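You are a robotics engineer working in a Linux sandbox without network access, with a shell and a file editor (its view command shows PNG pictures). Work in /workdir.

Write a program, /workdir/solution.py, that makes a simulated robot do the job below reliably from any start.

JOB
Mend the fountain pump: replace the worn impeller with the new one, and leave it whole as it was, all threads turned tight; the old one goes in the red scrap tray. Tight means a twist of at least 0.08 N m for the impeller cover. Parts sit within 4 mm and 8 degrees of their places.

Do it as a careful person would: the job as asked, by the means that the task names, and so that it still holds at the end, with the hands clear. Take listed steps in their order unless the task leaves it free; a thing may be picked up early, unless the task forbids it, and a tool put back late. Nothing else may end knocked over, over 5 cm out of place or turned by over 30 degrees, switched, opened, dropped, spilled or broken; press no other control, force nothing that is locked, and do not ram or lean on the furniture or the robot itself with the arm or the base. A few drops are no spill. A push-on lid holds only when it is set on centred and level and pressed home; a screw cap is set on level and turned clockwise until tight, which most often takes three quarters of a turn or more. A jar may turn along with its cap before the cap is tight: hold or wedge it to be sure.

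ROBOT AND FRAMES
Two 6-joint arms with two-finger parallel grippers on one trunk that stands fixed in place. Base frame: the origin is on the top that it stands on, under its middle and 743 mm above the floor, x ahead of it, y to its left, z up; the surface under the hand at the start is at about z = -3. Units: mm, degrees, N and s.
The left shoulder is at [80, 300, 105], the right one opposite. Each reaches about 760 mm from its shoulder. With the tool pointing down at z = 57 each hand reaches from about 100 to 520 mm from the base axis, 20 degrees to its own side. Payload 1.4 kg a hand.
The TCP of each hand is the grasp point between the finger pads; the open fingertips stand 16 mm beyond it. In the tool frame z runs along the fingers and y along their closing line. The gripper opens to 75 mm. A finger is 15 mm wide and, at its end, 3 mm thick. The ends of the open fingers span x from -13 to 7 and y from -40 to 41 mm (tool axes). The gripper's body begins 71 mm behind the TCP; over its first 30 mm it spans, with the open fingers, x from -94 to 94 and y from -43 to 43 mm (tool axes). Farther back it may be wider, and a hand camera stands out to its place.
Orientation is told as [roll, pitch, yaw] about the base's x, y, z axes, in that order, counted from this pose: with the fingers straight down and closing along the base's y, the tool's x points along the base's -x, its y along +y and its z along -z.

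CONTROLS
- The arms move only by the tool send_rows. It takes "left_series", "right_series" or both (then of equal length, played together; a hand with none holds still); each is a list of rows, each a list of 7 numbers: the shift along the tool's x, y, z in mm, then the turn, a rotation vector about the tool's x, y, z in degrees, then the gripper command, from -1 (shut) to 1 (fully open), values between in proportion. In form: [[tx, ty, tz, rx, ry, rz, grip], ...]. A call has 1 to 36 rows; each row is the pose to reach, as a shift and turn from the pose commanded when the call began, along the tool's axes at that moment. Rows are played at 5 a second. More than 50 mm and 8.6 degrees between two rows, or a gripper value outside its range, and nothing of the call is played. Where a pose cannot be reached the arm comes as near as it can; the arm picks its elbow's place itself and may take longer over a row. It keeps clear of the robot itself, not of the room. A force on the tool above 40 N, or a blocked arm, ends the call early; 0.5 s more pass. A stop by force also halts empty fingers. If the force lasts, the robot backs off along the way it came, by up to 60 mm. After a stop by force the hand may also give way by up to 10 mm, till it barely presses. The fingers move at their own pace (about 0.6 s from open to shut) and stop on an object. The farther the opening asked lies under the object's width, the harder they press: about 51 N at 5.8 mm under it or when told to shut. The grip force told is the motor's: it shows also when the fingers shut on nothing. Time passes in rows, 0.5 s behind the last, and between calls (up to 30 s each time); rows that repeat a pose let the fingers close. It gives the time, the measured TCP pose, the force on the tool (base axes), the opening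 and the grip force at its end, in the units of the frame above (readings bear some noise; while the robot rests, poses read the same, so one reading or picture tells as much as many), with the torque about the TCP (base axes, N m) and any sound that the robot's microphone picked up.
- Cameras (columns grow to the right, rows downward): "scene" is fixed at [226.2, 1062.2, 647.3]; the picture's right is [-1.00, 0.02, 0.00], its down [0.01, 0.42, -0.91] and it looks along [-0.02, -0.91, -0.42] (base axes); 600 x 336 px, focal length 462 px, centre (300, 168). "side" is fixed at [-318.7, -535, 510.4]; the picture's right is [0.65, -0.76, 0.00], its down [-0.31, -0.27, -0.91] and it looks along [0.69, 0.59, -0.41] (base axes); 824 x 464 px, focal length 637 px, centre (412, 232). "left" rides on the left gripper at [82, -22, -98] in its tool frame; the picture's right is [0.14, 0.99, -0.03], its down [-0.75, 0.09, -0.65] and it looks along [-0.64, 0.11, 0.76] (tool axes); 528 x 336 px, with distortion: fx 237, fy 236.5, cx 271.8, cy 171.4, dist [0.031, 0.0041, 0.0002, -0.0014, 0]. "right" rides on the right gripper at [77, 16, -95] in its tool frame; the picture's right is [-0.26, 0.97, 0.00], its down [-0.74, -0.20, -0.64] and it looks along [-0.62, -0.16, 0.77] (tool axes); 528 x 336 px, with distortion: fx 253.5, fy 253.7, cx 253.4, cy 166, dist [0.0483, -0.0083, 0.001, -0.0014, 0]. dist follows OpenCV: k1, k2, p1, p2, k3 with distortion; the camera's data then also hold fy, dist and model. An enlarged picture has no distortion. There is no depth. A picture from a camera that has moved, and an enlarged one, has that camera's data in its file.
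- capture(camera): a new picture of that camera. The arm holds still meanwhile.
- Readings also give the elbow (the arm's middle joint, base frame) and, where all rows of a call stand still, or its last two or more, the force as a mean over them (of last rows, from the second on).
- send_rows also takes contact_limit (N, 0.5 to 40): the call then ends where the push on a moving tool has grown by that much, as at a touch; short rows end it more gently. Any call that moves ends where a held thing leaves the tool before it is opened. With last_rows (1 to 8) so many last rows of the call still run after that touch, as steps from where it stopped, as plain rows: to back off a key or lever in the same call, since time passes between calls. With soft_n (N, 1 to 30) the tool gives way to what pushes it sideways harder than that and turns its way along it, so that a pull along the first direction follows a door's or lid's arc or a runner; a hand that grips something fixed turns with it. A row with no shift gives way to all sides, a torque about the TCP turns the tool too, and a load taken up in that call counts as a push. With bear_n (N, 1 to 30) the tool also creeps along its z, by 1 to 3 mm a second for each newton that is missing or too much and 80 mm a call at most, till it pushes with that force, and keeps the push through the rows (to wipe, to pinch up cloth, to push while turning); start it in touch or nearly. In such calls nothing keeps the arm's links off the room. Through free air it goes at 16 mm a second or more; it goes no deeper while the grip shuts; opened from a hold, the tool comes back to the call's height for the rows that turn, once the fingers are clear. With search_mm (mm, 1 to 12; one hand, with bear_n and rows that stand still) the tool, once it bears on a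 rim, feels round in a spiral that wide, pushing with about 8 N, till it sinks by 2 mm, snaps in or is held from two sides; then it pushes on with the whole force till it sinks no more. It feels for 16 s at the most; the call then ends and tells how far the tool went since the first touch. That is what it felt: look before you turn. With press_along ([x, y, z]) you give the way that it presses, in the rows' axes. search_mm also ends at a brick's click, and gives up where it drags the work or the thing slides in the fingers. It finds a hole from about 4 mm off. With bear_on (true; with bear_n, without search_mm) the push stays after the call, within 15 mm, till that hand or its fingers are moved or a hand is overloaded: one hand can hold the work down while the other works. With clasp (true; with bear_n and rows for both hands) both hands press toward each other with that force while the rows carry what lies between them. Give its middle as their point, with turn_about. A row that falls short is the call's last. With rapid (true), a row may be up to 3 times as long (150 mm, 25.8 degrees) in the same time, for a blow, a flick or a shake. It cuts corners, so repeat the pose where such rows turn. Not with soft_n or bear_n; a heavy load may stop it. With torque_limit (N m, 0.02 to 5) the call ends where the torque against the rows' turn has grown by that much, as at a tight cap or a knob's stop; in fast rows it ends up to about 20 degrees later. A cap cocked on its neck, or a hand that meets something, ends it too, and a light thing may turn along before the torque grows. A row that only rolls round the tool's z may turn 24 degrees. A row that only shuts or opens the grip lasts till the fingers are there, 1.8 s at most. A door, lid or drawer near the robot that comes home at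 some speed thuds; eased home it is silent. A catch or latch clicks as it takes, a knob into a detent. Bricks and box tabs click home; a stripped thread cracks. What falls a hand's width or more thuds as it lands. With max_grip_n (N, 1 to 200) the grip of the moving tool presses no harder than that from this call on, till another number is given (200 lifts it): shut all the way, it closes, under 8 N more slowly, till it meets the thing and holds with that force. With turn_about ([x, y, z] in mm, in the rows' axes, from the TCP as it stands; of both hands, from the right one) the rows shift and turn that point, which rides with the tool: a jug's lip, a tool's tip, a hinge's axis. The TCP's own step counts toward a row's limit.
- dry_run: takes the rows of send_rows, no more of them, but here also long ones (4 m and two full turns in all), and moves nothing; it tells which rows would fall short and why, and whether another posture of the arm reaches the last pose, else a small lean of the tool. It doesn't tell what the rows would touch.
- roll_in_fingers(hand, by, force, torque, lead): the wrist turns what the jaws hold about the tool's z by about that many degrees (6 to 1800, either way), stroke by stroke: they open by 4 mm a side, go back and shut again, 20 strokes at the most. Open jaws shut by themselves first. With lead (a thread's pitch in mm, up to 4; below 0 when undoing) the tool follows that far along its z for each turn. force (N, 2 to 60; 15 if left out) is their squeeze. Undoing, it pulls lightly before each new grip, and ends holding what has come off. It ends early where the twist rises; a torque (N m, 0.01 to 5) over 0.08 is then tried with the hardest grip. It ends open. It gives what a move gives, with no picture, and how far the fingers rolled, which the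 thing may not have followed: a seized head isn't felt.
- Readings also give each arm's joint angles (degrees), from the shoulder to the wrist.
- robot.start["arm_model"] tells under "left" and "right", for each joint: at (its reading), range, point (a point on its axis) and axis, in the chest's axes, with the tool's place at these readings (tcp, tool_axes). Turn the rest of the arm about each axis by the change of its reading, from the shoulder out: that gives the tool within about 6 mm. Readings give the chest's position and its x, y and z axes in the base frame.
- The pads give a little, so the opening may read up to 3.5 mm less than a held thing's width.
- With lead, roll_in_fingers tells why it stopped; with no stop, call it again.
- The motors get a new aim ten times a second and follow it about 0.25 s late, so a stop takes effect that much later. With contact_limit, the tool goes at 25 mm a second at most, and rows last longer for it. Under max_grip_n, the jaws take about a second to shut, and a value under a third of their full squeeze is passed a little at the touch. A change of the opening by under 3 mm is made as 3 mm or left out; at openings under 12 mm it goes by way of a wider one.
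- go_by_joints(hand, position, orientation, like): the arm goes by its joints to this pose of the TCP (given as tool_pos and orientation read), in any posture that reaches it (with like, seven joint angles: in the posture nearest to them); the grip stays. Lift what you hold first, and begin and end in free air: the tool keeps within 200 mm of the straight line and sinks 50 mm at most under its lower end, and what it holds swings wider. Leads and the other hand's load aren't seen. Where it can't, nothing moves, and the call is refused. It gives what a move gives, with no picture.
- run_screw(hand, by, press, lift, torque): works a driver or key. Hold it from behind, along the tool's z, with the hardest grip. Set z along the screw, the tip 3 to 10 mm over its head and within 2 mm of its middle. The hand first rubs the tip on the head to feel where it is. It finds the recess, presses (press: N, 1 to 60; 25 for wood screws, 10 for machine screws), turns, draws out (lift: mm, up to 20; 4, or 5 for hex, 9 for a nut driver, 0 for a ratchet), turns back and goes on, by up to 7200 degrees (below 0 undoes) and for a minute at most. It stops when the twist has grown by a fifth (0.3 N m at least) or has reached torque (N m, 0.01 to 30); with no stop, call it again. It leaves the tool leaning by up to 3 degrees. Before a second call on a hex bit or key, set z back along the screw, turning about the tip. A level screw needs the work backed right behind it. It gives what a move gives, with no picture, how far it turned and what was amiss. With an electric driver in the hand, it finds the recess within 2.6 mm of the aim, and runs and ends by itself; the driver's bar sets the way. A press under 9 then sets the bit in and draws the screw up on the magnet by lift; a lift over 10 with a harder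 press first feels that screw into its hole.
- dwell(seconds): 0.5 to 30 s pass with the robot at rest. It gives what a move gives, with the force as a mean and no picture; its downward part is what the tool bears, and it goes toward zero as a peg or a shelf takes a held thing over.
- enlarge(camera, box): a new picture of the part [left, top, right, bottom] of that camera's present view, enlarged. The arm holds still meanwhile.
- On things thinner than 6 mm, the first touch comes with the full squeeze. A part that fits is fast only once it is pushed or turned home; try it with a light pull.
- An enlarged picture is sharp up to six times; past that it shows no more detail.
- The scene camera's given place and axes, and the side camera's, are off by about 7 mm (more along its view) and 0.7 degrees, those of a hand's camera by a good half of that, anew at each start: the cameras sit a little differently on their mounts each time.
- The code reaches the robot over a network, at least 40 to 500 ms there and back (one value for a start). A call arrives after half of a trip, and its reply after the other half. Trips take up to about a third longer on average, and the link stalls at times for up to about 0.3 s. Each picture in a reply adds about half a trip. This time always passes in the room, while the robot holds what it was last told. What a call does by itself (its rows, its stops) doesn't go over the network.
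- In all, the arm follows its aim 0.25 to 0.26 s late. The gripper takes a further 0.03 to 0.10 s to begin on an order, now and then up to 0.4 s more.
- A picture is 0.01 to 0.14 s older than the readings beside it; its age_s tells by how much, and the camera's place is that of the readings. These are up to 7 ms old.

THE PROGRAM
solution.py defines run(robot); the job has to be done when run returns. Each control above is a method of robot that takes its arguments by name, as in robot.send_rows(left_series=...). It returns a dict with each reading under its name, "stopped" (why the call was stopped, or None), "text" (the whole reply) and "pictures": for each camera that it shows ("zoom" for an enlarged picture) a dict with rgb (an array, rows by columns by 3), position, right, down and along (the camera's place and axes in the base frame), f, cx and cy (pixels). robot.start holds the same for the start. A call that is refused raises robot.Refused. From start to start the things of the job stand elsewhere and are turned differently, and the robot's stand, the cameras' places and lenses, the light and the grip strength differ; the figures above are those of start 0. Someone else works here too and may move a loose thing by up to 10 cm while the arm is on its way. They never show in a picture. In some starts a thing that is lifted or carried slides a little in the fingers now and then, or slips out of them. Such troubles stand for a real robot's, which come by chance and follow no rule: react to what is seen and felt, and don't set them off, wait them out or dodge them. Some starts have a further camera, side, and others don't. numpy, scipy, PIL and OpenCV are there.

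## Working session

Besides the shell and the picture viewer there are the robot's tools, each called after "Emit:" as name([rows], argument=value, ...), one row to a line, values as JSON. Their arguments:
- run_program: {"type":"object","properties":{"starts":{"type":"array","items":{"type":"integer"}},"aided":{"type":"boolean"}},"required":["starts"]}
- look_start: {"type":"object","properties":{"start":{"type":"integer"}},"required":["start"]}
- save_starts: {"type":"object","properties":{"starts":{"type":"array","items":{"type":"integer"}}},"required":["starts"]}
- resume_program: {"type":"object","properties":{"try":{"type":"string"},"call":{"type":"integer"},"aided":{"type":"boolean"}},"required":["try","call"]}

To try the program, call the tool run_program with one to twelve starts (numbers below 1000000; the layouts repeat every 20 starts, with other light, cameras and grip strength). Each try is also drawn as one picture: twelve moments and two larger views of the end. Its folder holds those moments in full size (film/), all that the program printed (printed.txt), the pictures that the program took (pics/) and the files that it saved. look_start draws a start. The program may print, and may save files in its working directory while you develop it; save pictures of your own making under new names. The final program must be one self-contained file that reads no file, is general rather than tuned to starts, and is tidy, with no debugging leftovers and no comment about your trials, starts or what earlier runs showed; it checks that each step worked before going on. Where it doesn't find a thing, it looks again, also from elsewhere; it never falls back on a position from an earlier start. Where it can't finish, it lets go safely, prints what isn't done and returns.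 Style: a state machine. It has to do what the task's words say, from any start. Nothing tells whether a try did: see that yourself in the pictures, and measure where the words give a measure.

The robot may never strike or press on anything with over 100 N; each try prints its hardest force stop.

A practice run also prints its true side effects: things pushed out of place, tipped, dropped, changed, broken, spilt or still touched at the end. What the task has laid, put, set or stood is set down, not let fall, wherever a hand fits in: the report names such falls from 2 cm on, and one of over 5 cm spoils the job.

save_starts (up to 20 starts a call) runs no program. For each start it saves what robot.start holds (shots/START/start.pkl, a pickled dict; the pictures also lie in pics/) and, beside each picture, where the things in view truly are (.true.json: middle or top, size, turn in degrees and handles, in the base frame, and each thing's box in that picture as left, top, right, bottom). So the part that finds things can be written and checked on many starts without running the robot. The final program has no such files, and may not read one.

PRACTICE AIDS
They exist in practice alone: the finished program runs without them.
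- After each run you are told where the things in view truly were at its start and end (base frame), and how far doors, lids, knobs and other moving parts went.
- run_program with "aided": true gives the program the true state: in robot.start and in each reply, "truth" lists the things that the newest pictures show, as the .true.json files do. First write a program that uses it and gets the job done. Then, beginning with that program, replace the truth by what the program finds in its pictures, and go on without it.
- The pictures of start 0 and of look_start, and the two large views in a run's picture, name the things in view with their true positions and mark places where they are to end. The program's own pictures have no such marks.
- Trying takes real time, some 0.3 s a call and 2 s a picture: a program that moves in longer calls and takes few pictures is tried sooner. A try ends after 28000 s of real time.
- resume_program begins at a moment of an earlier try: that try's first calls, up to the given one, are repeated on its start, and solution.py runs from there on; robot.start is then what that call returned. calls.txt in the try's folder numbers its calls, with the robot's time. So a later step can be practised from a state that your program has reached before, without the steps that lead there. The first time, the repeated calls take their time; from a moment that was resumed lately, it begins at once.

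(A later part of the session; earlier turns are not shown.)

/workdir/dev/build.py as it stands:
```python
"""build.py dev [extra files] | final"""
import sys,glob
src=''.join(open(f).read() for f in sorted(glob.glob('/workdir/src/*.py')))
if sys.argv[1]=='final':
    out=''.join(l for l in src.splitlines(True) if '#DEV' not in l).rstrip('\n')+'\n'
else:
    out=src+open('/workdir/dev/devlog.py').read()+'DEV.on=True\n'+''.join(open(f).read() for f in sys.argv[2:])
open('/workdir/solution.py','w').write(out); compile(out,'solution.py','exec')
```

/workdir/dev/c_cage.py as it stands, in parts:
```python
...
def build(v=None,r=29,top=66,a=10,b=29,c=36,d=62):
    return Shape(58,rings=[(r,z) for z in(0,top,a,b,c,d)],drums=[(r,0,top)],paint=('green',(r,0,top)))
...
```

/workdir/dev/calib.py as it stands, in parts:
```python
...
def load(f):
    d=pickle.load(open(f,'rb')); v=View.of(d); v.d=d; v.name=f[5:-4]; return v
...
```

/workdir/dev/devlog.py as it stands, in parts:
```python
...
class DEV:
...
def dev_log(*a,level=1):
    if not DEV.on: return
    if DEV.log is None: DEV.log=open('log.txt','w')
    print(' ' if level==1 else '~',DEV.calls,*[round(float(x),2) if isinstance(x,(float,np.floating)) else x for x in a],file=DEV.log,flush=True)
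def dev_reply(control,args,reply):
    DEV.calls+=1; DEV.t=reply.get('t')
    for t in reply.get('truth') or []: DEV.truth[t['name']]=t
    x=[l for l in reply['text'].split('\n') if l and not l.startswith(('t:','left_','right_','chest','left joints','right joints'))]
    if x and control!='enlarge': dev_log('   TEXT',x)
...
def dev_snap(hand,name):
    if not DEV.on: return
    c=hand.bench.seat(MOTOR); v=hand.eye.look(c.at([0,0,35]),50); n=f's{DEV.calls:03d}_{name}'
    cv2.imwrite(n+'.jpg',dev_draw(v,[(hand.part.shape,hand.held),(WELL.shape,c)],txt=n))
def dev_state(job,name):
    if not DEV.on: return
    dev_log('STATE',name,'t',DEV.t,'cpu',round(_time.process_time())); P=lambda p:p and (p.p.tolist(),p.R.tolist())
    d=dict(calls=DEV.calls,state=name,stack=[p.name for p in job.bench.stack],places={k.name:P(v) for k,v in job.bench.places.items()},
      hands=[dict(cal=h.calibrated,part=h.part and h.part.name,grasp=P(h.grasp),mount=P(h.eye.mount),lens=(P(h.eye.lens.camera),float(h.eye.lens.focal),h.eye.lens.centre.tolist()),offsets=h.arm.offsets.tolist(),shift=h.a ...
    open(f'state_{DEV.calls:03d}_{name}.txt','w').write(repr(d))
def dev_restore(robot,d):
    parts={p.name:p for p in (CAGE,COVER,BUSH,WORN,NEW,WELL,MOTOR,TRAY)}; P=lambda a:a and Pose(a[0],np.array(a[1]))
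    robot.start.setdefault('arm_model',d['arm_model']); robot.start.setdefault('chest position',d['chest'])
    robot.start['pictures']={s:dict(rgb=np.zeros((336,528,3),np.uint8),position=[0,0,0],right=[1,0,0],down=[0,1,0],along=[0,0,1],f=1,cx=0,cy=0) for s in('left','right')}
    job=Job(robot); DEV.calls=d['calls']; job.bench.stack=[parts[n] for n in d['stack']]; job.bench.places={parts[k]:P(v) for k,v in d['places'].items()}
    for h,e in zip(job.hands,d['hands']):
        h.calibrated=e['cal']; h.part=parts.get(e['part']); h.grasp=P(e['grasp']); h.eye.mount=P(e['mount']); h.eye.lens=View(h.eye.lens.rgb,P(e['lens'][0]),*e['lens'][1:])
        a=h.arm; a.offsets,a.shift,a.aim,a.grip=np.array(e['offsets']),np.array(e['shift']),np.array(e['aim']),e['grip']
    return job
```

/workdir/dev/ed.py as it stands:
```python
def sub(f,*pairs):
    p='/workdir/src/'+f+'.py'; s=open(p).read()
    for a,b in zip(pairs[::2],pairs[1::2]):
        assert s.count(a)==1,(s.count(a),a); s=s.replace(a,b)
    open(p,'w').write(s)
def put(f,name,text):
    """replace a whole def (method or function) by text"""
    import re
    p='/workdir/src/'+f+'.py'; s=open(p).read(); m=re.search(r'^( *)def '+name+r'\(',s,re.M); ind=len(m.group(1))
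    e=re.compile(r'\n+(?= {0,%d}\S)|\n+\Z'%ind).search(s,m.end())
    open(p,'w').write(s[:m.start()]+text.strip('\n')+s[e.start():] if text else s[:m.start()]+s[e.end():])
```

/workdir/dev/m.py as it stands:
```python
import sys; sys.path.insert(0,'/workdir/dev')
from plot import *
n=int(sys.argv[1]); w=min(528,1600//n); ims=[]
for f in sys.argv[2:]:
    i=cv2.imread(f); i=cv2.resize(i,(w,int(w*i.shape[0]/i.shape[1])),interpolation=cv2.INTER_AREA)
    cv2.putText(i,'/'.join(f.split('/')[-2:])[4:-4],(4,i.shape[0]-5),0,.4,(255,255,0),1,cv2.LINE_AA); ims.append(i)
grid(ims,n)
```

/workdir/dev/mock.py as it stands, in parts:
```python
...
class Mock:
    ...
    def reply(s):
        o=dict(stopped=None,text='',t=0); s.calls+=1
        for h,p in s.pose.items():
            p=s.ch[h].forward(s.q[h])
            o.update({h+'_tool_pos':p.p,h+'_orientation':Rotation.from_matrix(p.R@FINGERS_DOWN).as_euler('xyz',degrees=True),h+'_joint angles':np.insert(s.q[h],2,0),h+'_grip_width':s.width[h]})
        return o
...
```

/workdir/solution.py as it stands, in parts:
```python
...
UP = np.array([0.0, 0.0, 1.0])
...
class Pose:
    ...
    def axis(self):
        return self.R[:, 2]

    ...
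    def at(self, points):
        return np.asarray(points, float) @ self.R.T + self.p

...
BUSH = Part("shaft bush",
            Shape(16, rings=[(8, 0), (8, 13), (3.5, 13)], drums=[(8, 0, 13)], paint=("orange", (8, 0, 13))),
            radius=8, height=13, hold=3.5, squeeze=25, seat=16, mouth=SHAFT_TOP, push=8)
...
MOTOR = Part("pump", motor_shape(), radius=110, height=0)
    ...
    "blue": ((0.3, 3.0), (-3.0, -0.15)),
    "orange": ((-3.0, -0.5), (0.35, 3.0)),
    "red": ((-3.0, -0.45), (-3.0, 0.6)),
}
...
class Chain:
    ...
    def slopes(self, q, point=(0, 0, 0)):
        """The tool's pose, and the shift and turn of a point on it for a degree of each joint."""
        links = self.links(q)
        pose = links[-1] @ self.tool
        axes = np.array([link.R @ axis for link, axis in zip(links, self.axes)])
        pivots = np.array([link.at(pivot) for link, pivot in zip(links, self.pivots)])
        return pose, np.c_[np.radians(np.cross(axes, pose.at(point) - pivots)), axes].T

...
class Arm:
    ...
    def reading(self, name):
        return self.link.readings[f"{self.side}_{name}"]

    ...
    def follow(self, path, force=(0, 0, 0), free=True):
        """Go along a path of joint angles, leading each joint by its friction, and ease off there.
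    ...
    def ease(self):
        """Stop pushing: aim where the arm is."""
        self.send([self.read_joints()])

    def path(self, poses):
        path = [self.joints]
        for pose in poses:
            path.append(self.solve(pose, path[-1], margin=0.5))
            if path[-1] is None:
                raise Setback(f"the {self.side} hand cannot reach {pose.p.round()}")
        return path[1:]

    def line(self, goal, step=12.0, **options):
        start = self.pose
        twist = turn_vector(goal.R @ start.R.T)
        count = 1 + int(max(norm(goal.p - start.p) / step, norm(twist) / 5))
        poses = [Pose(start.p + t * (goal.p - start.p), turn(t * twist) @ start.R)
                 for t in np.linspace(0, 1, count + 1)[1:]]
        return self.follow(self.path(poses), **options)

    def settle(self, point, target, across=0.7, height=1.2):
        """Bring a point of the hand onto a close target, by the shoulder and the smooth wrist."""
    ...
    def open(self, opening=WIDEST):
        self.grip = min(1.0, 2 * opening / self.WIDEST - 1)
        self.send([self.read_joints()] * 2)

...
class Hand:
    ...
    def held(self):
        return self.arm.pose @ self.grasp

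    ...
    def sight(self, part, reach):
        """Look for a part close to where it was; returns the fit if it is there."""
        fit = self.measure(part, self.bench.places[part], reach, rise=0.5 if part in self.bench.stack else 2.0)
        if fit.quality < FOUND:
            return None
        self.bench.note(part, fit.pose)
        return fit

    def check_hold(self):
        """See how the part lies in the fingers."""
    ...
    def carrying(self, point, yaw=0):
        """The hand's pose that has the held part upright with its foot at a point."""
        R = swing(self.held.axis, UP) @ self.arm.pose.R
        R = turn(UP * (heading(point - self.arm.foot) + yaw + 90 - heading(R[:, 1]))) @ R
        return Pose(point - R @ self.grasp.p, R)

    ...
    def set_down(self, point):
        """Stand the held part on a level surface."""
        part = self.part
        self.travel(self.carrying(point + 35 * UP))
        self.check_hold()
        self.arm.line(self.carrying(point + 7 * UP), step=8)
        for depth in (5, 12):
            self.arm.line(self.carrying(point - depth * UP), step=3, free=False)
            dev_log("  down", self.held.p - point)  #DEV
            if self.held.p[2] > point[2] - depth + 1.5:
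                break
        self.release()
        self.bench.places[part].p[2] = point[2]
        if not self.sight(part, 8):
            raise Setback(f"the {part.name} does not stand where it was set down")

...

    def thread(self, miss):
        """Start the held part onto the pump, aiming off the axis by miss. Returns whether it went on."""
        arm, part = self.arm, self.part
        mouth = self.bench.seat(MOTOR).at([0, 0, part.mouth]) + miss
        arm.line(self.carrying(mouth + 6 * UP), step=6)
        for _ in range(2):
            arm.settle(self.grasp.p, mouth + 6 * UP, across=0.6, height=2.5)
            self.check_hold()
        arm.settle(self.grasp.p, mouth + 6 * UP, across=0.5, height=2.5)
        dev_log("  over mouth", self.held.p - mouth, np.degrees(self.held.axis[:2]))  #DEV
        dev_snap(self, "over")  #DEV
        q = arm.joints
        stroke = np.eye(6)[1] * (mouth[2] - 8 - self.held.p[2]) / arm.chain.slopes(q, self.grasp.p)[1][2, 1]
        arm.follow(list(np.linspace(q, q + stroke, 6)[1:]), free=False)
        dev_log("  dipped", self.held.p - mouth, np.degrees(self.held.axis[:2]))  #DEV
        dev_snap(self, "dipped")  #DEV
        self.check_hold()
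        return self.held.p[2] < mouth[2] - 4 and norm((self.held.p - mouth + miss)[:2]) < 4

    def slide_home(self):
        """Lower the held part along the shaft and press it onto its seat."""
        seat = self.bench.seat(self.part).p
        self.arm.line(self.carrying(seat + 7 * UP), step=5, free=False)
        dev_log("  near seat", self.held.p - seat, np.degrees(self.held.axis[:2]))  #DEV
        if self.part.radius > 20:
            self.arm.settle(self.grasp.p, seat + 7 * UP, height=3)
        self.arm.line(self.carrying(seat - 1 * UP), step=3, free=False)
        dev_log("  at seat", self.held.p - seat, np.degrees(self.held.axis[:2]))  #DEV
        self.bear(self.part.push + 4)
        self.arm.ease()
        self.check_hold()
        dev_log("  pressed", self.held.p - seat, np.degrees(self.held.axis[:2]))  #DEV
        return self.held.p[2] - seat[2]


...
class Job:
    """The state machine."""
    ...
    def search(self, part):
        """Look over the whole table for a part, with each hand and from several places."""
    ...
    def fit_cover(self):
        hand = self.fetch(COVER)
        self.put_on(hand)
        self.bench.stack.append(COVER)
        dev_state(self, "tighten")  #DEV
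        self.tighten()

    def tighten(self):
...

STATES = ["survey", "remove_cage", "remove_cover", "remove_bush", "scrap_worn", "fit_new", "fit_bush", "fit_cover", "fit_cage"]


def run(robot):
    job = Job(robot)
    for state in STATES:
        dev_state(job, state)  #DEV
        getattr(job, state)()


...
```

View /workdir/pics/m.png

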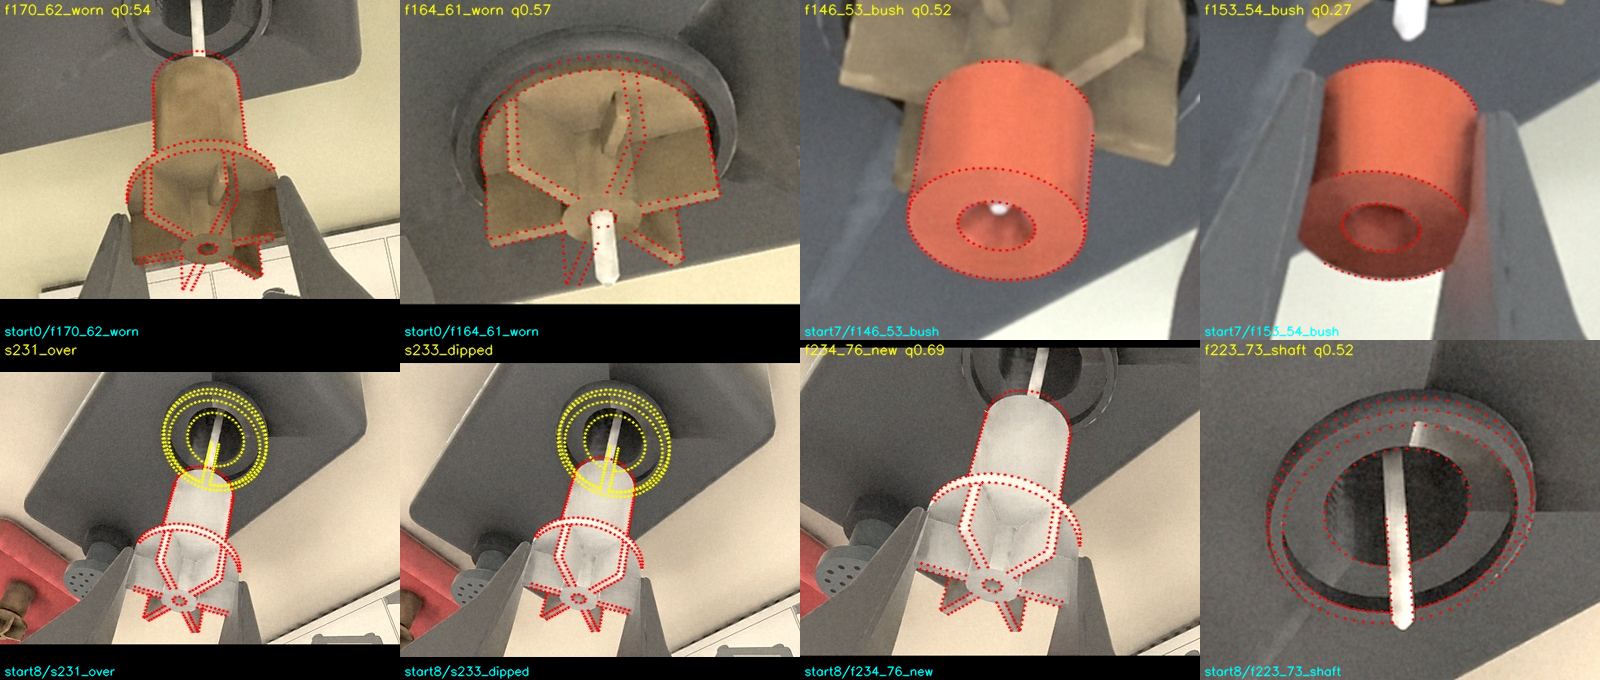

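```bash
cd /workdir && cat > dev/resume.py <<'E'
"""resume.py statefile [state] [extra.py]: build solution.py that resumes there"""
import sys,pickle,re,os,subprocess
f=sys.argv[1]; d=eval(open(f).read().replace('np.True_','True').replace('np.False_','False'))
if 'arm_model' not in d:
    s=pickle.load(open('/workdir/shots/%s/start.pkl'%re.search(r'start(\d+)',f).group(1),'rb')); d['arm_model']=s['arm_model']; d['chest']=s['chest position']
if len(sys.argv)>2 and sys.argv[2]!='-': d['state']=sys.argv[2]
open('/tmp/res.py','w').write(f'\nDEV_D={d!r}\ndef run(robot): dev_restore(robot,DEV_D).run(DEV_D["state"])\n')
subprocess.run(['python3','/workdir/dev/build.py','dev','/tmp/res.py']+sys.argv[3:]); print('try',os.path.basename(os.path.dirname(f)),'call',d['calls'])
E
python3 - <<'E'
s=open('/workdir/dev/devlog.py').read()
s=s.replace("d=dict(calls=DEV.calls,","d=dict(arm_model=job.link.readings['arm_model'],chest=job.link.readings['chest position'],calls=DEV.calls,").replace("DEV.t=reply.get('t')","DEV.t=reply.get('t',DEV.t)")
open('/workdir/dev/devlog.py','w').write(s)
E
PYTHONPATH=dev python3 - <<'E'
from ed import *
sub('d_view','''    "orange": ((-3.0, -0.5), (0.35, 3.0)),
    "red": ((-3.0, -0.45), (-3.0, 0.6)),''','''    "red": ((-3.0, -0.45), (-3.0, 3.0)),''')
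sub('c_parts','"orange"','"red"')
put('h_hand','bear','''
    def lower(self, point, most):
        """Lower the held part to a point, pushing harder where it drags. Returns whether it got there."""
        force = 0
        for _ in range(30):
            height = self.held.p[2]
            if height < point[2]:
                return True
            self.arm.line(self.carrying(np.r_[point[:2], height - 6]), step=2.5, force=-force * UP, free=False)
            dev_log("   lower", force, self.held.p - point, np.degrees(self.held.axis[:2]), "F", self.arm.reading("wrist_force"))  #DEV
            if self.held.p[2] > height - 2:
                if force >= most:
                    break
                force = min(most, 2 * force + 3)
        return False
''')
put('h_hand','thread','''
    def thread(self, miss):
        """Start the held part onto the pump, aiming off the axis by miss. Returns whether it went on."""
        arm, part = self.arm, self.part
        arm.line(self.carrying(self.bench.seat(MOTOR).at([0, 0, part.mouth + 7])), step=6)
        for _ in range(2):
            self.check_hold()
            self.sight(self.bench.stack[-1], 4)
            mouth = self.bench.seat(MOTOR).at([0, 0, part.mouth]) + miss
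            arm.settle(self.grasp.p, mouth + 5 * UP, across=0.5, height=2.0)
        dev_log("  over mouth", self.held.p - mouth, np.degrees(self.held.axis[:2]))  #DEV
        dev_snap(self, "over")  #DEV
        q = arm.joints
        stroke = np.eye(6)[1] * (mouth[2] - 6 - self.held.p[2]) / arm.chain.slopes(q, self.grasp.p)[1][2, 1]
        arm.follow(list(np.linspace(q, q + stroke, 6)[1:]), free=False)
        dev_log("  dipped", self.held.p - mouth, np.degrees(self.held.axis[:2]))  #DEV
        return self.lower(np.r_[self.held.p[:2], mouth[2] - 7], 9)
''')
put('h_hand','slide_home','''
    def slide_home(self):
        """Lower the held part along the shaft and press it onto its seat."""
        seat = self.bench.seat(self.part).p
        self.lower(seat - 10 * UP, self.part.push)
        self.arm.ease()
        self.check_hold()
        dev_log("  pressed", self.held.p - seat, np.degrees(self.held.axis[:2]))  #DEV
        return self.held.p[2] - seat[2]
''')
sub('h_hand','''        for depth in (5, 12):
            self.arm.line(self.carrying(point - depth * UP), step=3, free=False)
            dev_log("  down", self.held.p - point)  #DEV
            if self.held.p[2] > point[2] - depth + 1.5:
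                break
''','''        self.lower(point - 15 * UP, 2)
''')
sub('i_job','''

STATES = [''','''
    def run(self, first="survey"):
        for state in STATES[STATES.index(first):]:
            dev_state(self, state)  #DEV
            getattr(self, state)()


STATES = [''','''    job = Job(robot)
    for state in STATES:
        dev_state(job, state)  #DEV
        getattr(job, state)()
''','''    Job(robot).run()
''','''        dev_state(self, "tighten")  #DEV
        self.tighten()
''','','"fit_cover", "fit_cage"','"fit_cover", "tighten", "fit_cage"')
E
python3 dev/resume.py runs/017_start8/state_209_fit_new.txt
```

```text
try 017_start8 call 209
```

Emit:
resume_program(try="017_start8", call=209, aided=true)

```text
start 8: the program ran to its end; ended at 697 s after 271 calls; force stops 0; side effects: none; picture: runs/018_start8/film.png
truly, at the start (base frame, mm): new impeller middle [240.0, 138.0, 21.0], turned -1.0 degrees; foam ring middle [297.0, 3.0, 110.0], turned -77.0 degrees; impeller cover middle [297.0, 3.0, 91.0], turned -77.0 degrees; strainer cage middle [297.0, 3.0, 97.0], turned -77.0 degrees; red scrap tray top [348.0, -252.0, 0.0], turned -86.0 degrees; scrap tray middle [348.0, -252.0, 10.0], turned -86.0 degrees; pump motor middle [305.0, -31.0, 44.0], turned -77.0 degrees; pump leaflet middle [600.0, -62.0, 129.0], turned -76.0 degrees
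truly, at the end (base frame, mm): new impeller middle [297.0, 3.0, 53.0], turned -21.0 degrees; foam ring middle [297.0, 3.0, 110.0], turned -136.0 degrees; impeller cover middle [297.0, 3.0, 91.0], turned -136.0 degrees; strainer cage middle [297.0, 3.0, 97.0], turned -77.0 degrees; worn impeller middle [351.0, -249.0, 25.0], turned -81.0 degrees; red scrap tray top [348.0, -252.0, 0.0], turned -86.0 degrees; scrap tray middle [348.0, -252.0, 10.0], turned -86.0 degrees; pump motor middle [305.0, -32.0, 44.0], turned -77.0 degrees; pump leaflet middle [600.0, -62.0, 129.0], turned -76.0 degrees
```

```bash
cd /workdir; grep -v '^~' runs/018_start8/log.txt | grep -vE 'vanes' | sed -E 's/ +/ /g' | cut -c1-170 | awk '!/twist/ || (++n%4==0) || n>66'
```

```text
 209 STATE fit_new t 0 cpu 1
 212 fit f212_1_new q 0.74 at [223.41 129.75 -1.93] d [ 1.44 -0.2 2.24] tilt [-0. -0.15]
 215 fit f215_2_new q 0.72 at [223.86 129.73 -1.82] d [ 0.46 -0.02 0.11] tilt [-0.14 -0.13]
 217 fit f217_3_new q 0.7 at [223.86 129.54 -1.91] d [-0.01 -0.18 -0.09] tilt [-0.05 -0.16]
 220 shut on new impeller 31.8 hand moved [ 0.1 0.1 -0.01]
 222 fit f222_4_new q 0.67 at [221.52 131.65 26.63] d [-0.38 0.43 0.03] tilt [ 0.12 -1.17]
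 224 fit f224_5_shaft q 0.52 at [282.56 -6.22 66.1 ] d [ 3.26 -2.54 0.1 ] tilt [0.27 0.08]
 227 fit f227_6_new q 0.69 at [283.25 -6.25 97.49] d [ 0.13 0.15 -0.11] tilt [ 0.37 -0.39]
 228 fit f228_7_shaft q 0.6 at [280.34 -5.63 66.66] d [-2.22 0.59 0.66] tilt [-0.11 0.21]
 230 fit f230_8_new q 0.68 at [280.6 -5.32 97.08] d [-0.22 0.14 -0.08] tilt [ 1.05 -0.46]
 231 fit f231_9_shaft q 0.57 at [280.28 -5.09 66.49] d [-0.06 0.54 0.49] tilt [-0.04 0.2 ]
 231 over mouth [ 0.32 -0.23 4.08] [ 1.05 -0.46]
 233 dipped [ 0.39 0.09 -1.05] [ 1.56 -1.08]
 234 lower 0 [-0.51 -0.58 0.44] [0.31 0.11] F [6.0, -7.5, 3.9]
 235 lower 0 [-0.5 -0.7 -1. ] [-0.2 0.72] F [5.8, -4.9, 5.2]
 236 lower 0 [-0.01 -0.91 60.53] [-0.29 0.52] F [0.0, 1.5, 3.6]
 237 lower 0 [ 0.37 -0.3 58.63] [-0.29 0.52] F [1.6, -0.7, 4.4]
 238 lower 3 [-0.51 -0.87 53.74] [-0.09 0.29] F [0.3, 0.3, 4.5]
 239 lower 3 [ 0.96 0.45 47.04] [-0.1 0.29] F [-0.6, -1.1, 5.1]
 240 lower 3 [-0.42 -0.73 41.76] [0.1 0.06] F [-0.2, 0.1, 4.3]
 241 lower 3 [ 0.82 0.22 36.25] [0.03 0.13] F [4.6, -5.1, 3.6]
 242 lower 3 [-0.45 -0.99 28.25] [0.03 0.13] F [3.2, -3.7, 4.2]
 243 lower 3 [ 0.9 0.13 20.65] [0.03 0.13] F [0.1, -1.8, 4.3]
 244 lower 3 [-0.68 -1.21 14.14] [0.04 0.27] F [0.6, -0.9, 5.5]
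 245 lower 3 [0.64 0.03 8.43] [-0.02 0.35] F [0.4, -1.7, 5.1]
 246 lower 3 [-0.81 -1.29 7.83] [-0.02 0.35] F [2.4, -3.4, 9.5]
 247 lower 9 [ 0.63 -0.34 6.83] [-0.29 0.52] F [2.0, -2.9, 16.0]
 248 lower 10 [-0.84 -1.66 6.83] [-0.29 0.52] F [1.5, -1.1, 16.3]
 250 fit f250_10_new q 0.59 at [279.91 -7.35 31.2 ] d [-0.14 -0.32 0.4 ] tilt [-0.28 0.81]
 250 pressed [-0.37 -2.27 -0.8 ] [-0.28 0.81]
 254 fit f254_11_new q 0.71 at [280.91 -6.06 31.44] d [ 0.58 1.05 -0.56] tilt [-0.25 0.82]
 254 TRUTH [('new impeller', [297.0, 3.0, 53.0], 1, -21.0), ('impeller cover', [320.0, 397.0, 24.0], 0, -63.0), ('worn impeller', [351.0, -249.0, 25.0], 0, -81.0), ('pump
 254 STATE fit_bush t 397.0 cpu 4
 257 fit f257_12_bush q 0.88 at [153.3 58.54 1.8 ] d [1.43 7.28 1.56] tilt [ 0. -0.2]
 260 fit f260_13_bush q 0.87 at [152.73 58.53 1.92] d [-0.57 -0.01 0.12] tilt [ 0.01 -0.26]
 262 fit f262_14_bush q 0.9 at [151.17 59.17 2.52] d [-1.55 0.64 0.6 ] tilt [-0.02 -0.27]
 271 shut on shaft bush 13.2 hand moved [0.58 0.91 0.22]
 273 fit f273_15_bush q 0.45 at [152.21 60.91 29.09] d [-0.05 0.14 -0.3 ] tilt [ 0.46 -0.65]
 275 fit f275_16_new q 0.69 at [278.47 -4.43 31.44] d [-1.86 2.68 -0.56] tilt [-0.11 0.05]
 278 fit f278_17_bush q 0.46 at [278.45 -2.57 100.14] d [ 0.11 -0.02 0.01] tilt [ 0.74 -0.28]
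 279 fit f279_18_new q 0.65 at [279.44 -3.51 32.07] d [0.97 0.91 0.07] tilt [-0.24 0.11]
 281 fit f281_19_bush q 0.42 at [279.02 -3.2 100. ] d [-0.34 -0.05 0.12] tilt [ 0.73 -0.23]
 282 fit f282_20_new q 0.67 at [279.34 -3.66 32. ] d [-0.1 -0.14 0. ] tilt [-0.28 0.15]
 284 over mouth [-0.13 0.35 7. ] [ 0.72 -0.23]
 286 dipped [-0.63 -0.19 -7.38] [2.08 1.51]
 287 lower 0 [-0.62 0.22 9.82] [ 0.02 -0.4 ] F [3.2, 3.2, 1.8]
 288 lower 0 [-0.35 0.2 8.83] [ 0.1 -0.33] F [3.7, 3.6, 8.3]
 289 lower 3 [-1.05 0.57 8.64] [ 0.16 -0.26] F [2.7, 1.6, 10.6]
 290 lower 8 [-0.58 -0.28 7.46] [ 0.16 -0.12] F [0.0, 0.7, 13.6]
 292 fit f292_21_bush q 0.44 at [279.12 -3.55 81.56] d [0.16 0.19 0.44] tilt [-0.35 -1.02]
 292 pressed [-0.23 0.1 -0.44] [-0.35 -1.02]
 296 fit f296_22_bush q 0.82 at [278.69 -4.83 82.1 ] d [-0.34 -1.38 0.1 ] tilt [ 0.22 -0.76]
 296 TRUTH [('pump motor', [305.0, -32.0, 44.0], 0, -76.0), ('shaft bushing', [296.0, 2.0, 85.0], 1, -109.0)]
 296 STATE fit_cover t 454.2 cpu 6
 299 fit f299_23_cover q 0.59 at [299.67 390.84 -1.3 ] d [0.04 0.22 0.08] tilt [ 0.35 -0.57]
 302 fit f302_24_cover q 0.6 at [299.86 390.72 -1.54] d [ 0.19 -0.12 -0.24] tilt [ 0.48 -0.81]
 304 fit f304_25_cover q 0.6 at [299.98 390.72 -2. ] d [ 0.11 0.01 -0.47] tilt [ 0.58 -0.82]
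 308 shut on impeller cover 48.2 hand moved [0. 0. 0.1]
 310 fit f310_26_cover q 0.69 at [299.22 389.08 27.04] d [-0.02 -0.13 0.33] tilt [ 0.77 -1.21]
 312 fit f312_27_bush q 0.86 at [281.64 -5.47 82.19] d [ 2.61 -2.02 0.19] tilt [ 0.04 -0.02]
 315 fit f315_28_cover q 0.68 at [281.62 -4.93 99.25] d [-0.13 0.48 -0.2 ] tilt [ 0.4 -0.59]
 316 fit f316_29_bush q 0.0 at [277.39 -8.78 82.75] d [-4.24 -3.31 0.75] tilt [0. 0.]
 317 fit f317_30_cover q 0.7 at [281.78 -4.99 99.22] d [ 0.16 -0.06 -0.03] tilt [ 0.41 -0.57]
 318 fit f318_31_bush q 0.0 at [277.39 -8.78 82.75] d [-4.24 -3.31 0.75] tilt [0. 0.]
 318 over mouth [0.14 0.48 4.22] [ 0.41 -0.57]
 320 dipped [-0.04 0.33 -1.72] [ 1.05 -1.34]
 321 lower 0 [-0.17 -0.57 -1.33] [ 0.1 -0.05] F [6.0, -7.3, 2.5]
 322 lower 0 [ 0.5 -0. 25.08] [ 0.03 -0.11] F [3.9, -5.8, 2.4]
 323 lower 0 [-0.1 -0.93 18.55] [0.04 0.16] F [4.9, -6.1, 1.9]
 324 lower 0 [-0.89 0.44 14.48] [ 0.22 -0.2 ] F [1.3, -2.0, 4.8]
 325 lower 0 [-0.97 0.08 14.54] [0.18 0.15] F [3.4, -4.5, 6.5]
 326 lower 3 [-1.1 0.04 13.47] [0.03 0.02] F [1.3, -3.0, 11.5]
 327 lower 5 [-0.74 0.52 13.05] [0.1 0.09] F [1.2, -1.9, 11.3]
 329 fit f329_32_cover q 0.6 at [280.56 -5.27 70.12] d [-0.14 -0.25 -0.42] tilt [ 2.42 -1.04]
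 329 pressed [-1.08 0.2 4.12] [ 2.42 -1.04]
 329 STATE tighten t 497.2 cpu 8
 333 twist -20 lag [-0.04 -0. 0.03 -0.23 -0.02 -0.48] [-1.13 0.45 2.37] [ 0.24 -0.13] M [0.18, 0.0, 0.11] 47.8
 337 twist -40 lag [ 0.01 0.25 -0.29 0.13 0.03 -0.51] [-0.85 0.49 2.23] [0.1 0.09] M [0.01, -0.11, 0.1] 47.8
 341 twist -60 lag [-0.03 0.23 -0.29 0.08 0. -0.27] [-0.95 0.69 1.8 ] [ 0.06 -0.02] M [0.21, 0.06, 0.08] 47.8
 345 twist -80 lag [-0.08 0.3 -0.42 0.1 -0.1 -0.09] [-1.07 1.03 1.54] [-0.05 -0.1 ] M [0.23, -0.15, 0.09] 47.8
 349 twist -100 lag [ 0.02 0.06 -0.14 -0.32 -0.04 0.2 ] [-1.09 1.66 1.44] [ 0.2 -0.28] M [-0.54, -0.51, 0.08] 47.8
 353 fit f353_33_cover q 0.76 at [280.2 -5.6 68.41] d [-1.44 -0.12 0.91] tilt [-0.01 -0.01]
 353 TRUTH [('impeller cover', [297.0, 3.0, 93.0], 0, 126.0), ('pump motor', [305.0, -32.0, 44.0], 0, -76.0)]
 359 shut on impeller cover 47.2 hand moved [-0.98 0.6 -0.06]
 363 twist 80 lag [-0.2 0. 0.04 -0.42 0.14 -0.7 ] [-2.23 -0.21 1.09] [ 0.25 -0.06] M [-0.43, -0.55, 0.17] 47.2
 367 twist 60 lag [-0.16 0.11 -0.12 -0.17 0.24 -0.27] [-2.24 -0.31 1.03] [0.29 0.07] M [0.25, 0.01, 0.06] 47.2
 371 twist 40 lag [-0.11 -0.27 0.33 -0.54 0.16 -0.72] [-1.79 -0.52 0.74] [ 0.44 -0.1 ] M [-0.65, -0.17, 0.13] 47.2
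 375 twist 20 lag [-0.12 0.04 -0.04 -0.16 0.16 -0.37] [-1.76 -0.33 0.45] [0.27 0.06] M [0.26, 0.09, 0.1] 47.2
 379 twist 0 lag [-0.23 -0.03 0.04 -0.17 0.01 -0.59] [-1.91 -0.79 0.32] [ 0.21 -0.02] M [-0.15, 0.25, 0.11] 47.2
 383 twist -20 lag [ 0.04 0.03 -0.04 -0.06 0.12 -0.37] [-0.72 0.16 -0.1 ] [0.23 0.05] M [0.05, 0.18, 0.09] 47.2
 387 twist -40 lag [ 0.04 -0.09 0.13 -0.24 0.02 -0.38] [-0.48 0.57 -0.94] [ 0.24 -0.14] M [-0.11, -0.04, 0.12] 47.2
 391 twist -60 lag [ 0.04 0.11 -0.15 0.1 0.04 -0.47] [-0.37 0.38 -0.99] [0.1 0.04] M [0.36, 0.24, 0.11] 47.2
 395 twist -80 lag [-0.05 0.08 -0.09 0.12 -0.1 -0.93] [-0.45 0.38 -1.17] [ 0.04 -0.12] M [0.4, 0.27, 0.09] 47.2
 399 twist -100 lag [-0.1 -0.16 0.18 -0.38 -0.2 -0.28] [-0.71 0.98 -1.59] [ 0.11 -0.46] M [-0.42, -0.28, 0.12] 47.2
 403 fit f403_34_cover q 0.72 at [280.6 -5.27 66.62] d [-1.03 0.2 -0.88] tilt [-0. -0.11]
 403 TRUTH [('impeller cover', [297.0, 3.0, 91.0], 0, -74.0), ('pump motor', [305.0, -32.0, 44.0], 0, -77.0)]
 405 shut on impeller cover 47.8 hand moved [-1.19 0.9 -0.07]
 409 twist 80 lag [ 0.11 -0.07 0.12 -0.47 0.14 -0.42] [-0.67 1.16 1.27] [ 0.31 -0.15] M [0.08, -0.16, 0.09] 47.8
 412 twist 65 lag [-0.15 -0.16 0.28 -0.62 0.19 -0.62] [-2.15 -0.23 1.14] [ 0.41 -0.12] M [0.15, -0.01, 0.09] 47.8
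 413 twist 60 lag [ 0.08 -0.1 0.11 -0.49 0.06 -0.88] [-0.75 0.87 0.91] [ 0.3 -0.11] M [-0.03, -0.15, 0.15] 47.8
 414 twist 55 lag [-0.13 -0.1 0.2 -0.57 0.06 -1.1 ] [-1.83 -0.19 1.07] [ 0.3 -0.05] M [-0.03, -0.14, 0.17] 47.8
 415 twist 50 lag [ 0.17 -0.04 0.03 -0.4 0.12 -1. ] [-0.53 0.96 0.82] [0.34 0.02] M [0.21, -0.03, 0.18] 47.8
 416 twist 45 lag [-0.12 -0.08 0.12 -0.42 0.04 -1.1 ] [-1.72 -0.39 0.7 ] [0.29 0.01] M [-0.08, -0.11, 0.26] 47.8
 417 twist 40 lag [ 0.12 -0.07 0.13 -0.48 -0.12 -1.36] [-0.31 0.93 0.69] [ 0.22 -0.06] M [0.07, 0.0, 0.25] 47.8
 418 twist 35 lag [-0.18 0.05 -0.01 -0.55 -0.54 -3.8 ] [-1.91 -0.65 0.73] [0.11 0.23] M [0.24, -0.06, 0.7] 47.8
 422 fit f422_35_cover q 0.78 at [280.87 -5.16 66.21] d [0.49 0.41 0.21] tilt [-0.29 0.04]
 422 TRUTH [('impeller cover', [297.0, 3.0, 91.0], 0, -136.0), ('pump motor', [305.0, -32.0, 44.0], 0, -77.0)]
 422 STATE fit_cage t 618.8 cpu 9
 424 fit f424_36_cage q 0.58 at [299.21 239.48 -2.17] d [0.04 0.57 0.32] tilt [ 0.34 -0.65]
 427 fit f427_37_cage q 0.59 at [299.39 238.9 -2.06] d [ 0.18 -0.58 0.12] tilt [ 0.27 -0.69]
 433 fit f433_38_cage q 0.55 at [299.07 238.06 -2.35] d [-0.32 -0.84 -0.3 ] tilt [ 0.28 -0.67]
 435 shut on strainer cage 57.0 hand moved [0. 0. 0.]
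 437 fit f437_39_cage q 0.5 at [297.8 239.65 26.44] d [-0.04 0.72 0.06] tilt [ 0.6 -1.24]
 439 fit f439_40_cover q 0.72 at [283. -4.79 66.83] d [2.63 0.78 0.83] tilt [-0.17 0.14]
 442 fit f442_41_cage q 0.54 at [282.7 -5.1 129.63] d [-0.46 0.3 0.26] tilt [ 0.36 -0.32]
 443 fit f443_42_cover q 0.36 at [280.97 -4.74 65.97] d [-2.03 0.06 -0.03] tilt [-0.1 0.14]
 452 fit f452_43_cage q 0.53 at [281.21 -5.7 130.19] d [-0.27 -0.07 -0.09] tilt [ 0.84 -0.05]
 453 fit f453_44_cover q 0.31 at [281.41 -4.67 65.87] d [ 0.44 0.07 -0.13] tilt [-0.15 0.18]
 457 over mouth [-0.05 -0.33 4.61] [ 0.83 -0.19]
 459 dipped [ 0.45 -0.69 -3.98] [ 1.67 -1.18]
 460 lower 0 [ 1.37 -0.42 -3.86] [ 0.21 -0.2 ] F [6.2, -6.9, 4.9]
 461 lower 0 [ 1.52 -1.29 51.14] [ 0. -0.11] F [6.5, -7.2, 4.4]
 462 lower 0 [ 1.05 -1.15 43.53] [ 0.28 -0.14] F [6.3, -7.7, 3.8]
 463 lower 0 [ 0.51 0.19 35.68] [ 0.32 -0.49] F [6.6, -7.3, 3.3]
 464 lower 0 [-0.12 -0.98 28.22] [0.15 0.02] F [5.8, -6.4, 3.5]
 465 lower 0 [ 0.86 -0.04 22.04] [ 0.14 -0.12] F [5.0, -5.4, 3.3]
 466 lower 0 [ 0.03 -0.23 15.67] [ 0.19 -0.34] F [6.0, -5.6, 2.7]
 467 lower 0 [ 0.17 -0.55 11.89] [0.23 0.22] F [5.2, -6.0, 4.8]
 468 lower 0 [-0.23 -0.83 11.79] [-0.17 0.4 ] F [4.9, -5.6, 5.3]
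 469 lower 3 [ 0.19 -0.15 10.2 ] [-0.11 0.32] F [2.1, -2.0, 9.2]
 470 lower 9 [-1.01 -0.71 9.11] [0.02 0.17] F [0.7, -0.8, 13.7]
 471 TEXT ['heard: snap']
 471 lower 21 [-1.41 2.33 5.09] [ 0.32 -0.49] F [-1.5, -0.1, 22.8]
 472 lower 21 [-2.34 0.92 5.61] [-0.04 0.25] F [-0.2, -1.0, 23.1]
 473 lower 30 [-2.17 2.47 -0.12] [ 0.4 -0.43] F [-2.5, 1.1, 31.5]
 475 fit f475_45_cage q 0.58 at [280.2 -5.2 65.92] d [-0.26 0.32 0.35] tilt [-0.09 0.2 ]
 475 pressed [-0.77 -0.46 -0.08] [-0.09 0.2 ]
 479 fit f479_46_cage q 0.68 at [280.63 -5.08 65.62] d [ 0.16 0.49 -0.38] tilt [0.08 0.01]
 479 TRUTH [('strainer cage', [297.0, 3.0, 97.0], 0, -77.0), ('pump motor', [305.0, -32.0, 44.0], 0, -77.0), ('shaft bushing', [296.0, 2.0, 85.0], 1, -109.0)]
```

View /workdir/runs/018_start8/film.png

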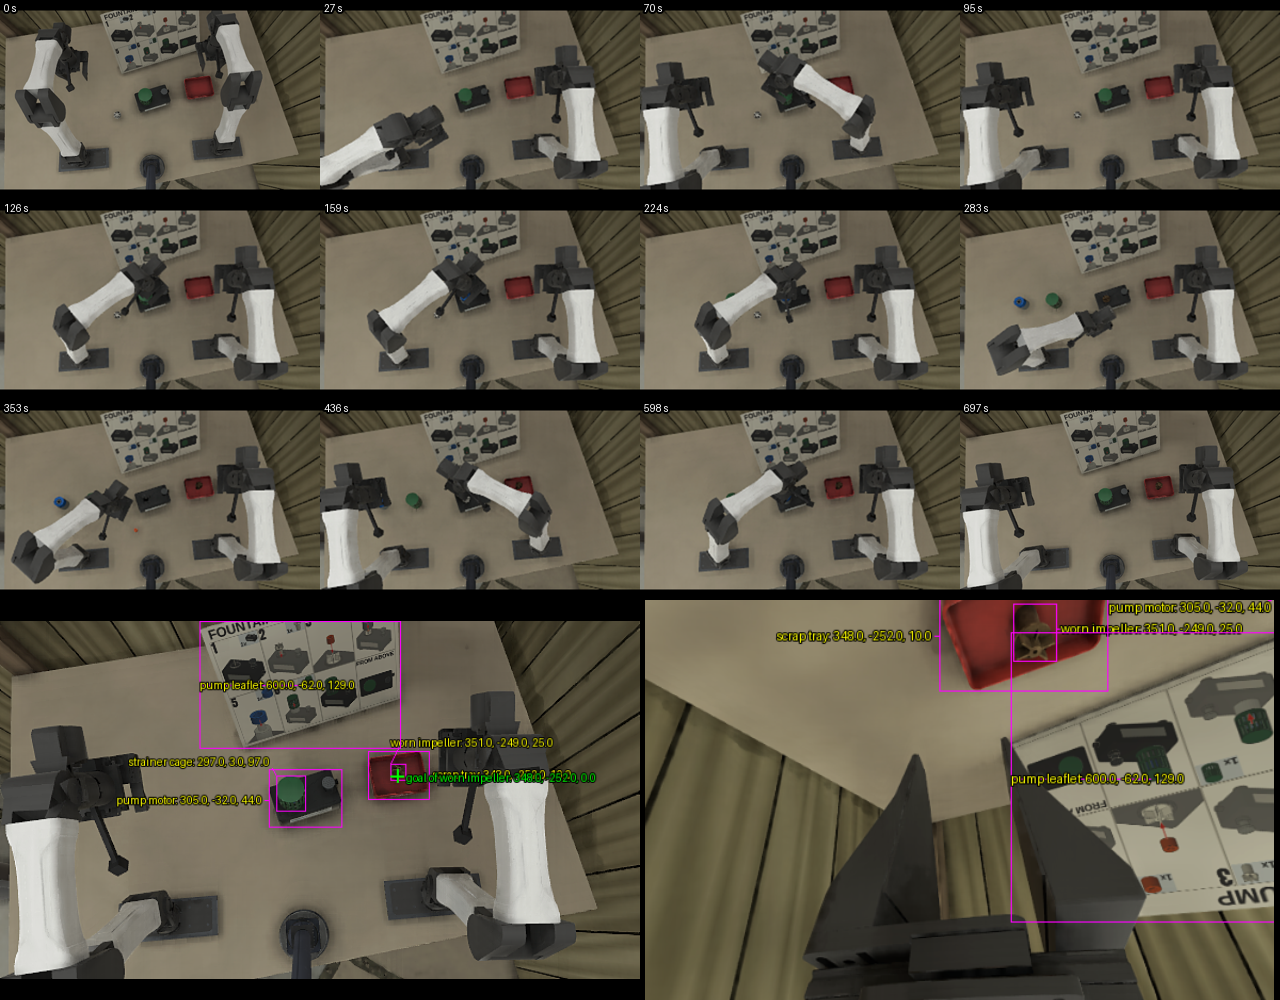

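```bash
cd /workdir
grep -E '^~ (26[2-9]|270|44[3-9]|45[0-6]|18[89]|19[0-4]) ' runs/018_start8/log.txt | sed -E 's/ +/ /g' | cut -c1-100; python3 - <<'E'
import re,glob,numpy as np
for f in sorted(glob.glob('/workdir/runs/01[78]*/log.txt')):
    L=open(f).read().split('\n'); A=[];B=[]
    for a,l in zip(L,L[1:]):
        if 'missed' in l: (B if 'settle' in a else A).append([float(x) for x in re.search(r'\[(.*)\]',l).group(1).split()])
    A=np.array(A); print(f[-18:-8],len(A),len(B),A.mean(0).round(2),A.std(0).round(2),abs(A).max(0))
E
python3 dev/m.py 4 runs/018_start8/f{262,273,281,443}*.jpg
```

```text
~ 262 settle [-2.19 0.6 -6.77]
~ 263 missed [-0.05 0.18 0.06 0.11 0.21 -0.02]
~ 263 settle [-0.65 1.48 1.4 ]
~ 264 missed [-0. 0.21 -0.01 0.21 0.33 0. ]
~ 264 settle [-0.65 1.48 1.3 ]
~ 265 missed [0.03 0.18 0. 0.21 0.34 0.03]
~ 265 settle [-0.46 1.48 1.2 ]
~ 266 missed [-0.12 0.02 0.03 0.16 0.16 -0.02]
~ 266 settle [-0.91 1.58 1.42]
~ 267 missed [ 0.02 0.22 -0.05 0.24 0.42 0.02]
~ 267 settle [-0.81 1.47 1.22]
~ 268 missed [-0.02 -0.01 0.03 0.16 0.37 -0.02]
~ 268 settle [-0.91 1.58 1.32]
~ 269 missed [ 0. 0.21 -0.04 0.23 0.42 0. ]
~ 269 settle [-0.91 1.47 1.22]
~ 270 missed [ 0.1 0.02 0. 0.16 0.41 -0. ]
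~ 443 settle [-1.72 0.36 1.37]
~ 444 missed [-0.07 0.12 -0.1 0.54 0.19 0.03]
~ 444 settle [ 0.53 -2.46 1.82]
~ 445 missed [-0.07 -0.04 0.05 0.25 0.19 -0.07]
~ 445 settle [-0.11 -1.86 1.75]
~ 446 missed [-0.01 0.04 -0.07 -0.3 -0.04 0.09]
~ 446 settle [-1.1 1.62 1.55]
~ 447 missed [ 0.05 -0.06 0.13 0.28 -0.02 -0.04]
~ 447 settle [ 1.62 -1.08 1.89]
~ 448 missed [ 0.02 -0.05 0.1 0.23 -0.04 0.02]
~ 448 settle [ 1.18 -0.97 1.98]
~ 449 missed [-0.01 0.1 -0.41 0.13 0. -0.01]
~ 449 settle [-0.51 0.99 0.73]
~ 450 missed [-0.01 -0.02 0.03 -0.21 -0. -0.01]
~ 450 settle [-0.51 0.89 0.73]
~ 451 missed [ 0. 0. 0. -0.19 0. 0. ]
~ 453 settle [-0.24 0.96 0.81]
~ 454 missed [ 0.03 -0.01 0.02 -0.17 0.01 0.03]
~ 454 settle [-0.04 1.06 0.81]
~ 455 missed [ 0.03 -0.03 0.06 -0.19 -0.06 0.03]
~ 455 settle [-0.12 0.9 0.9 ]
~ 456 missed [-0.03 0.09 -0.14 0.01 -0.01 -0.03]
~ 456 settle [-0.15 0.63 0.89]
017_start0 53 17 [ 0.01  0.02 -0.    0.04 -0.01 -0.02] [0.21 0.36 0.27 0.25 0.24 0.25] [0.65 0.85 0.58 0.63 0.59 0.75]
17_start16 78 31 [-0.02 -0.03  0.01  0.01 -0.02 -0.04] [0.24 0.39 0.3  0.25 0.21 0.3 ] [0.99 0.99 1.18 0.68 0.86 0.94]
017_start7 44 23 [0.01 0.02 0.03 0.   0.   0.02] [0.28 0.41 0.37 0.3  0.23 0.3 ] [0.69 1.1  0.9  0.9  0.6  1.09]
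017_start8 78 35 [-0.01  0.02  0.01 -0.01 -0.   -0.02] [0.17 0.38 0.28 0.22 0.23 0.26] [0.47 0.88 1.1  0.89 0.59 0.7 ]
018_start8 38 40 [-0.05  0.04  0.05 -0.05 -0.06 -0.06] [0.17 0.39 0.3  0.22 0.25 0.2 ] [0.56 0.83 0.59 0.7  0.88 0.6 ]
```

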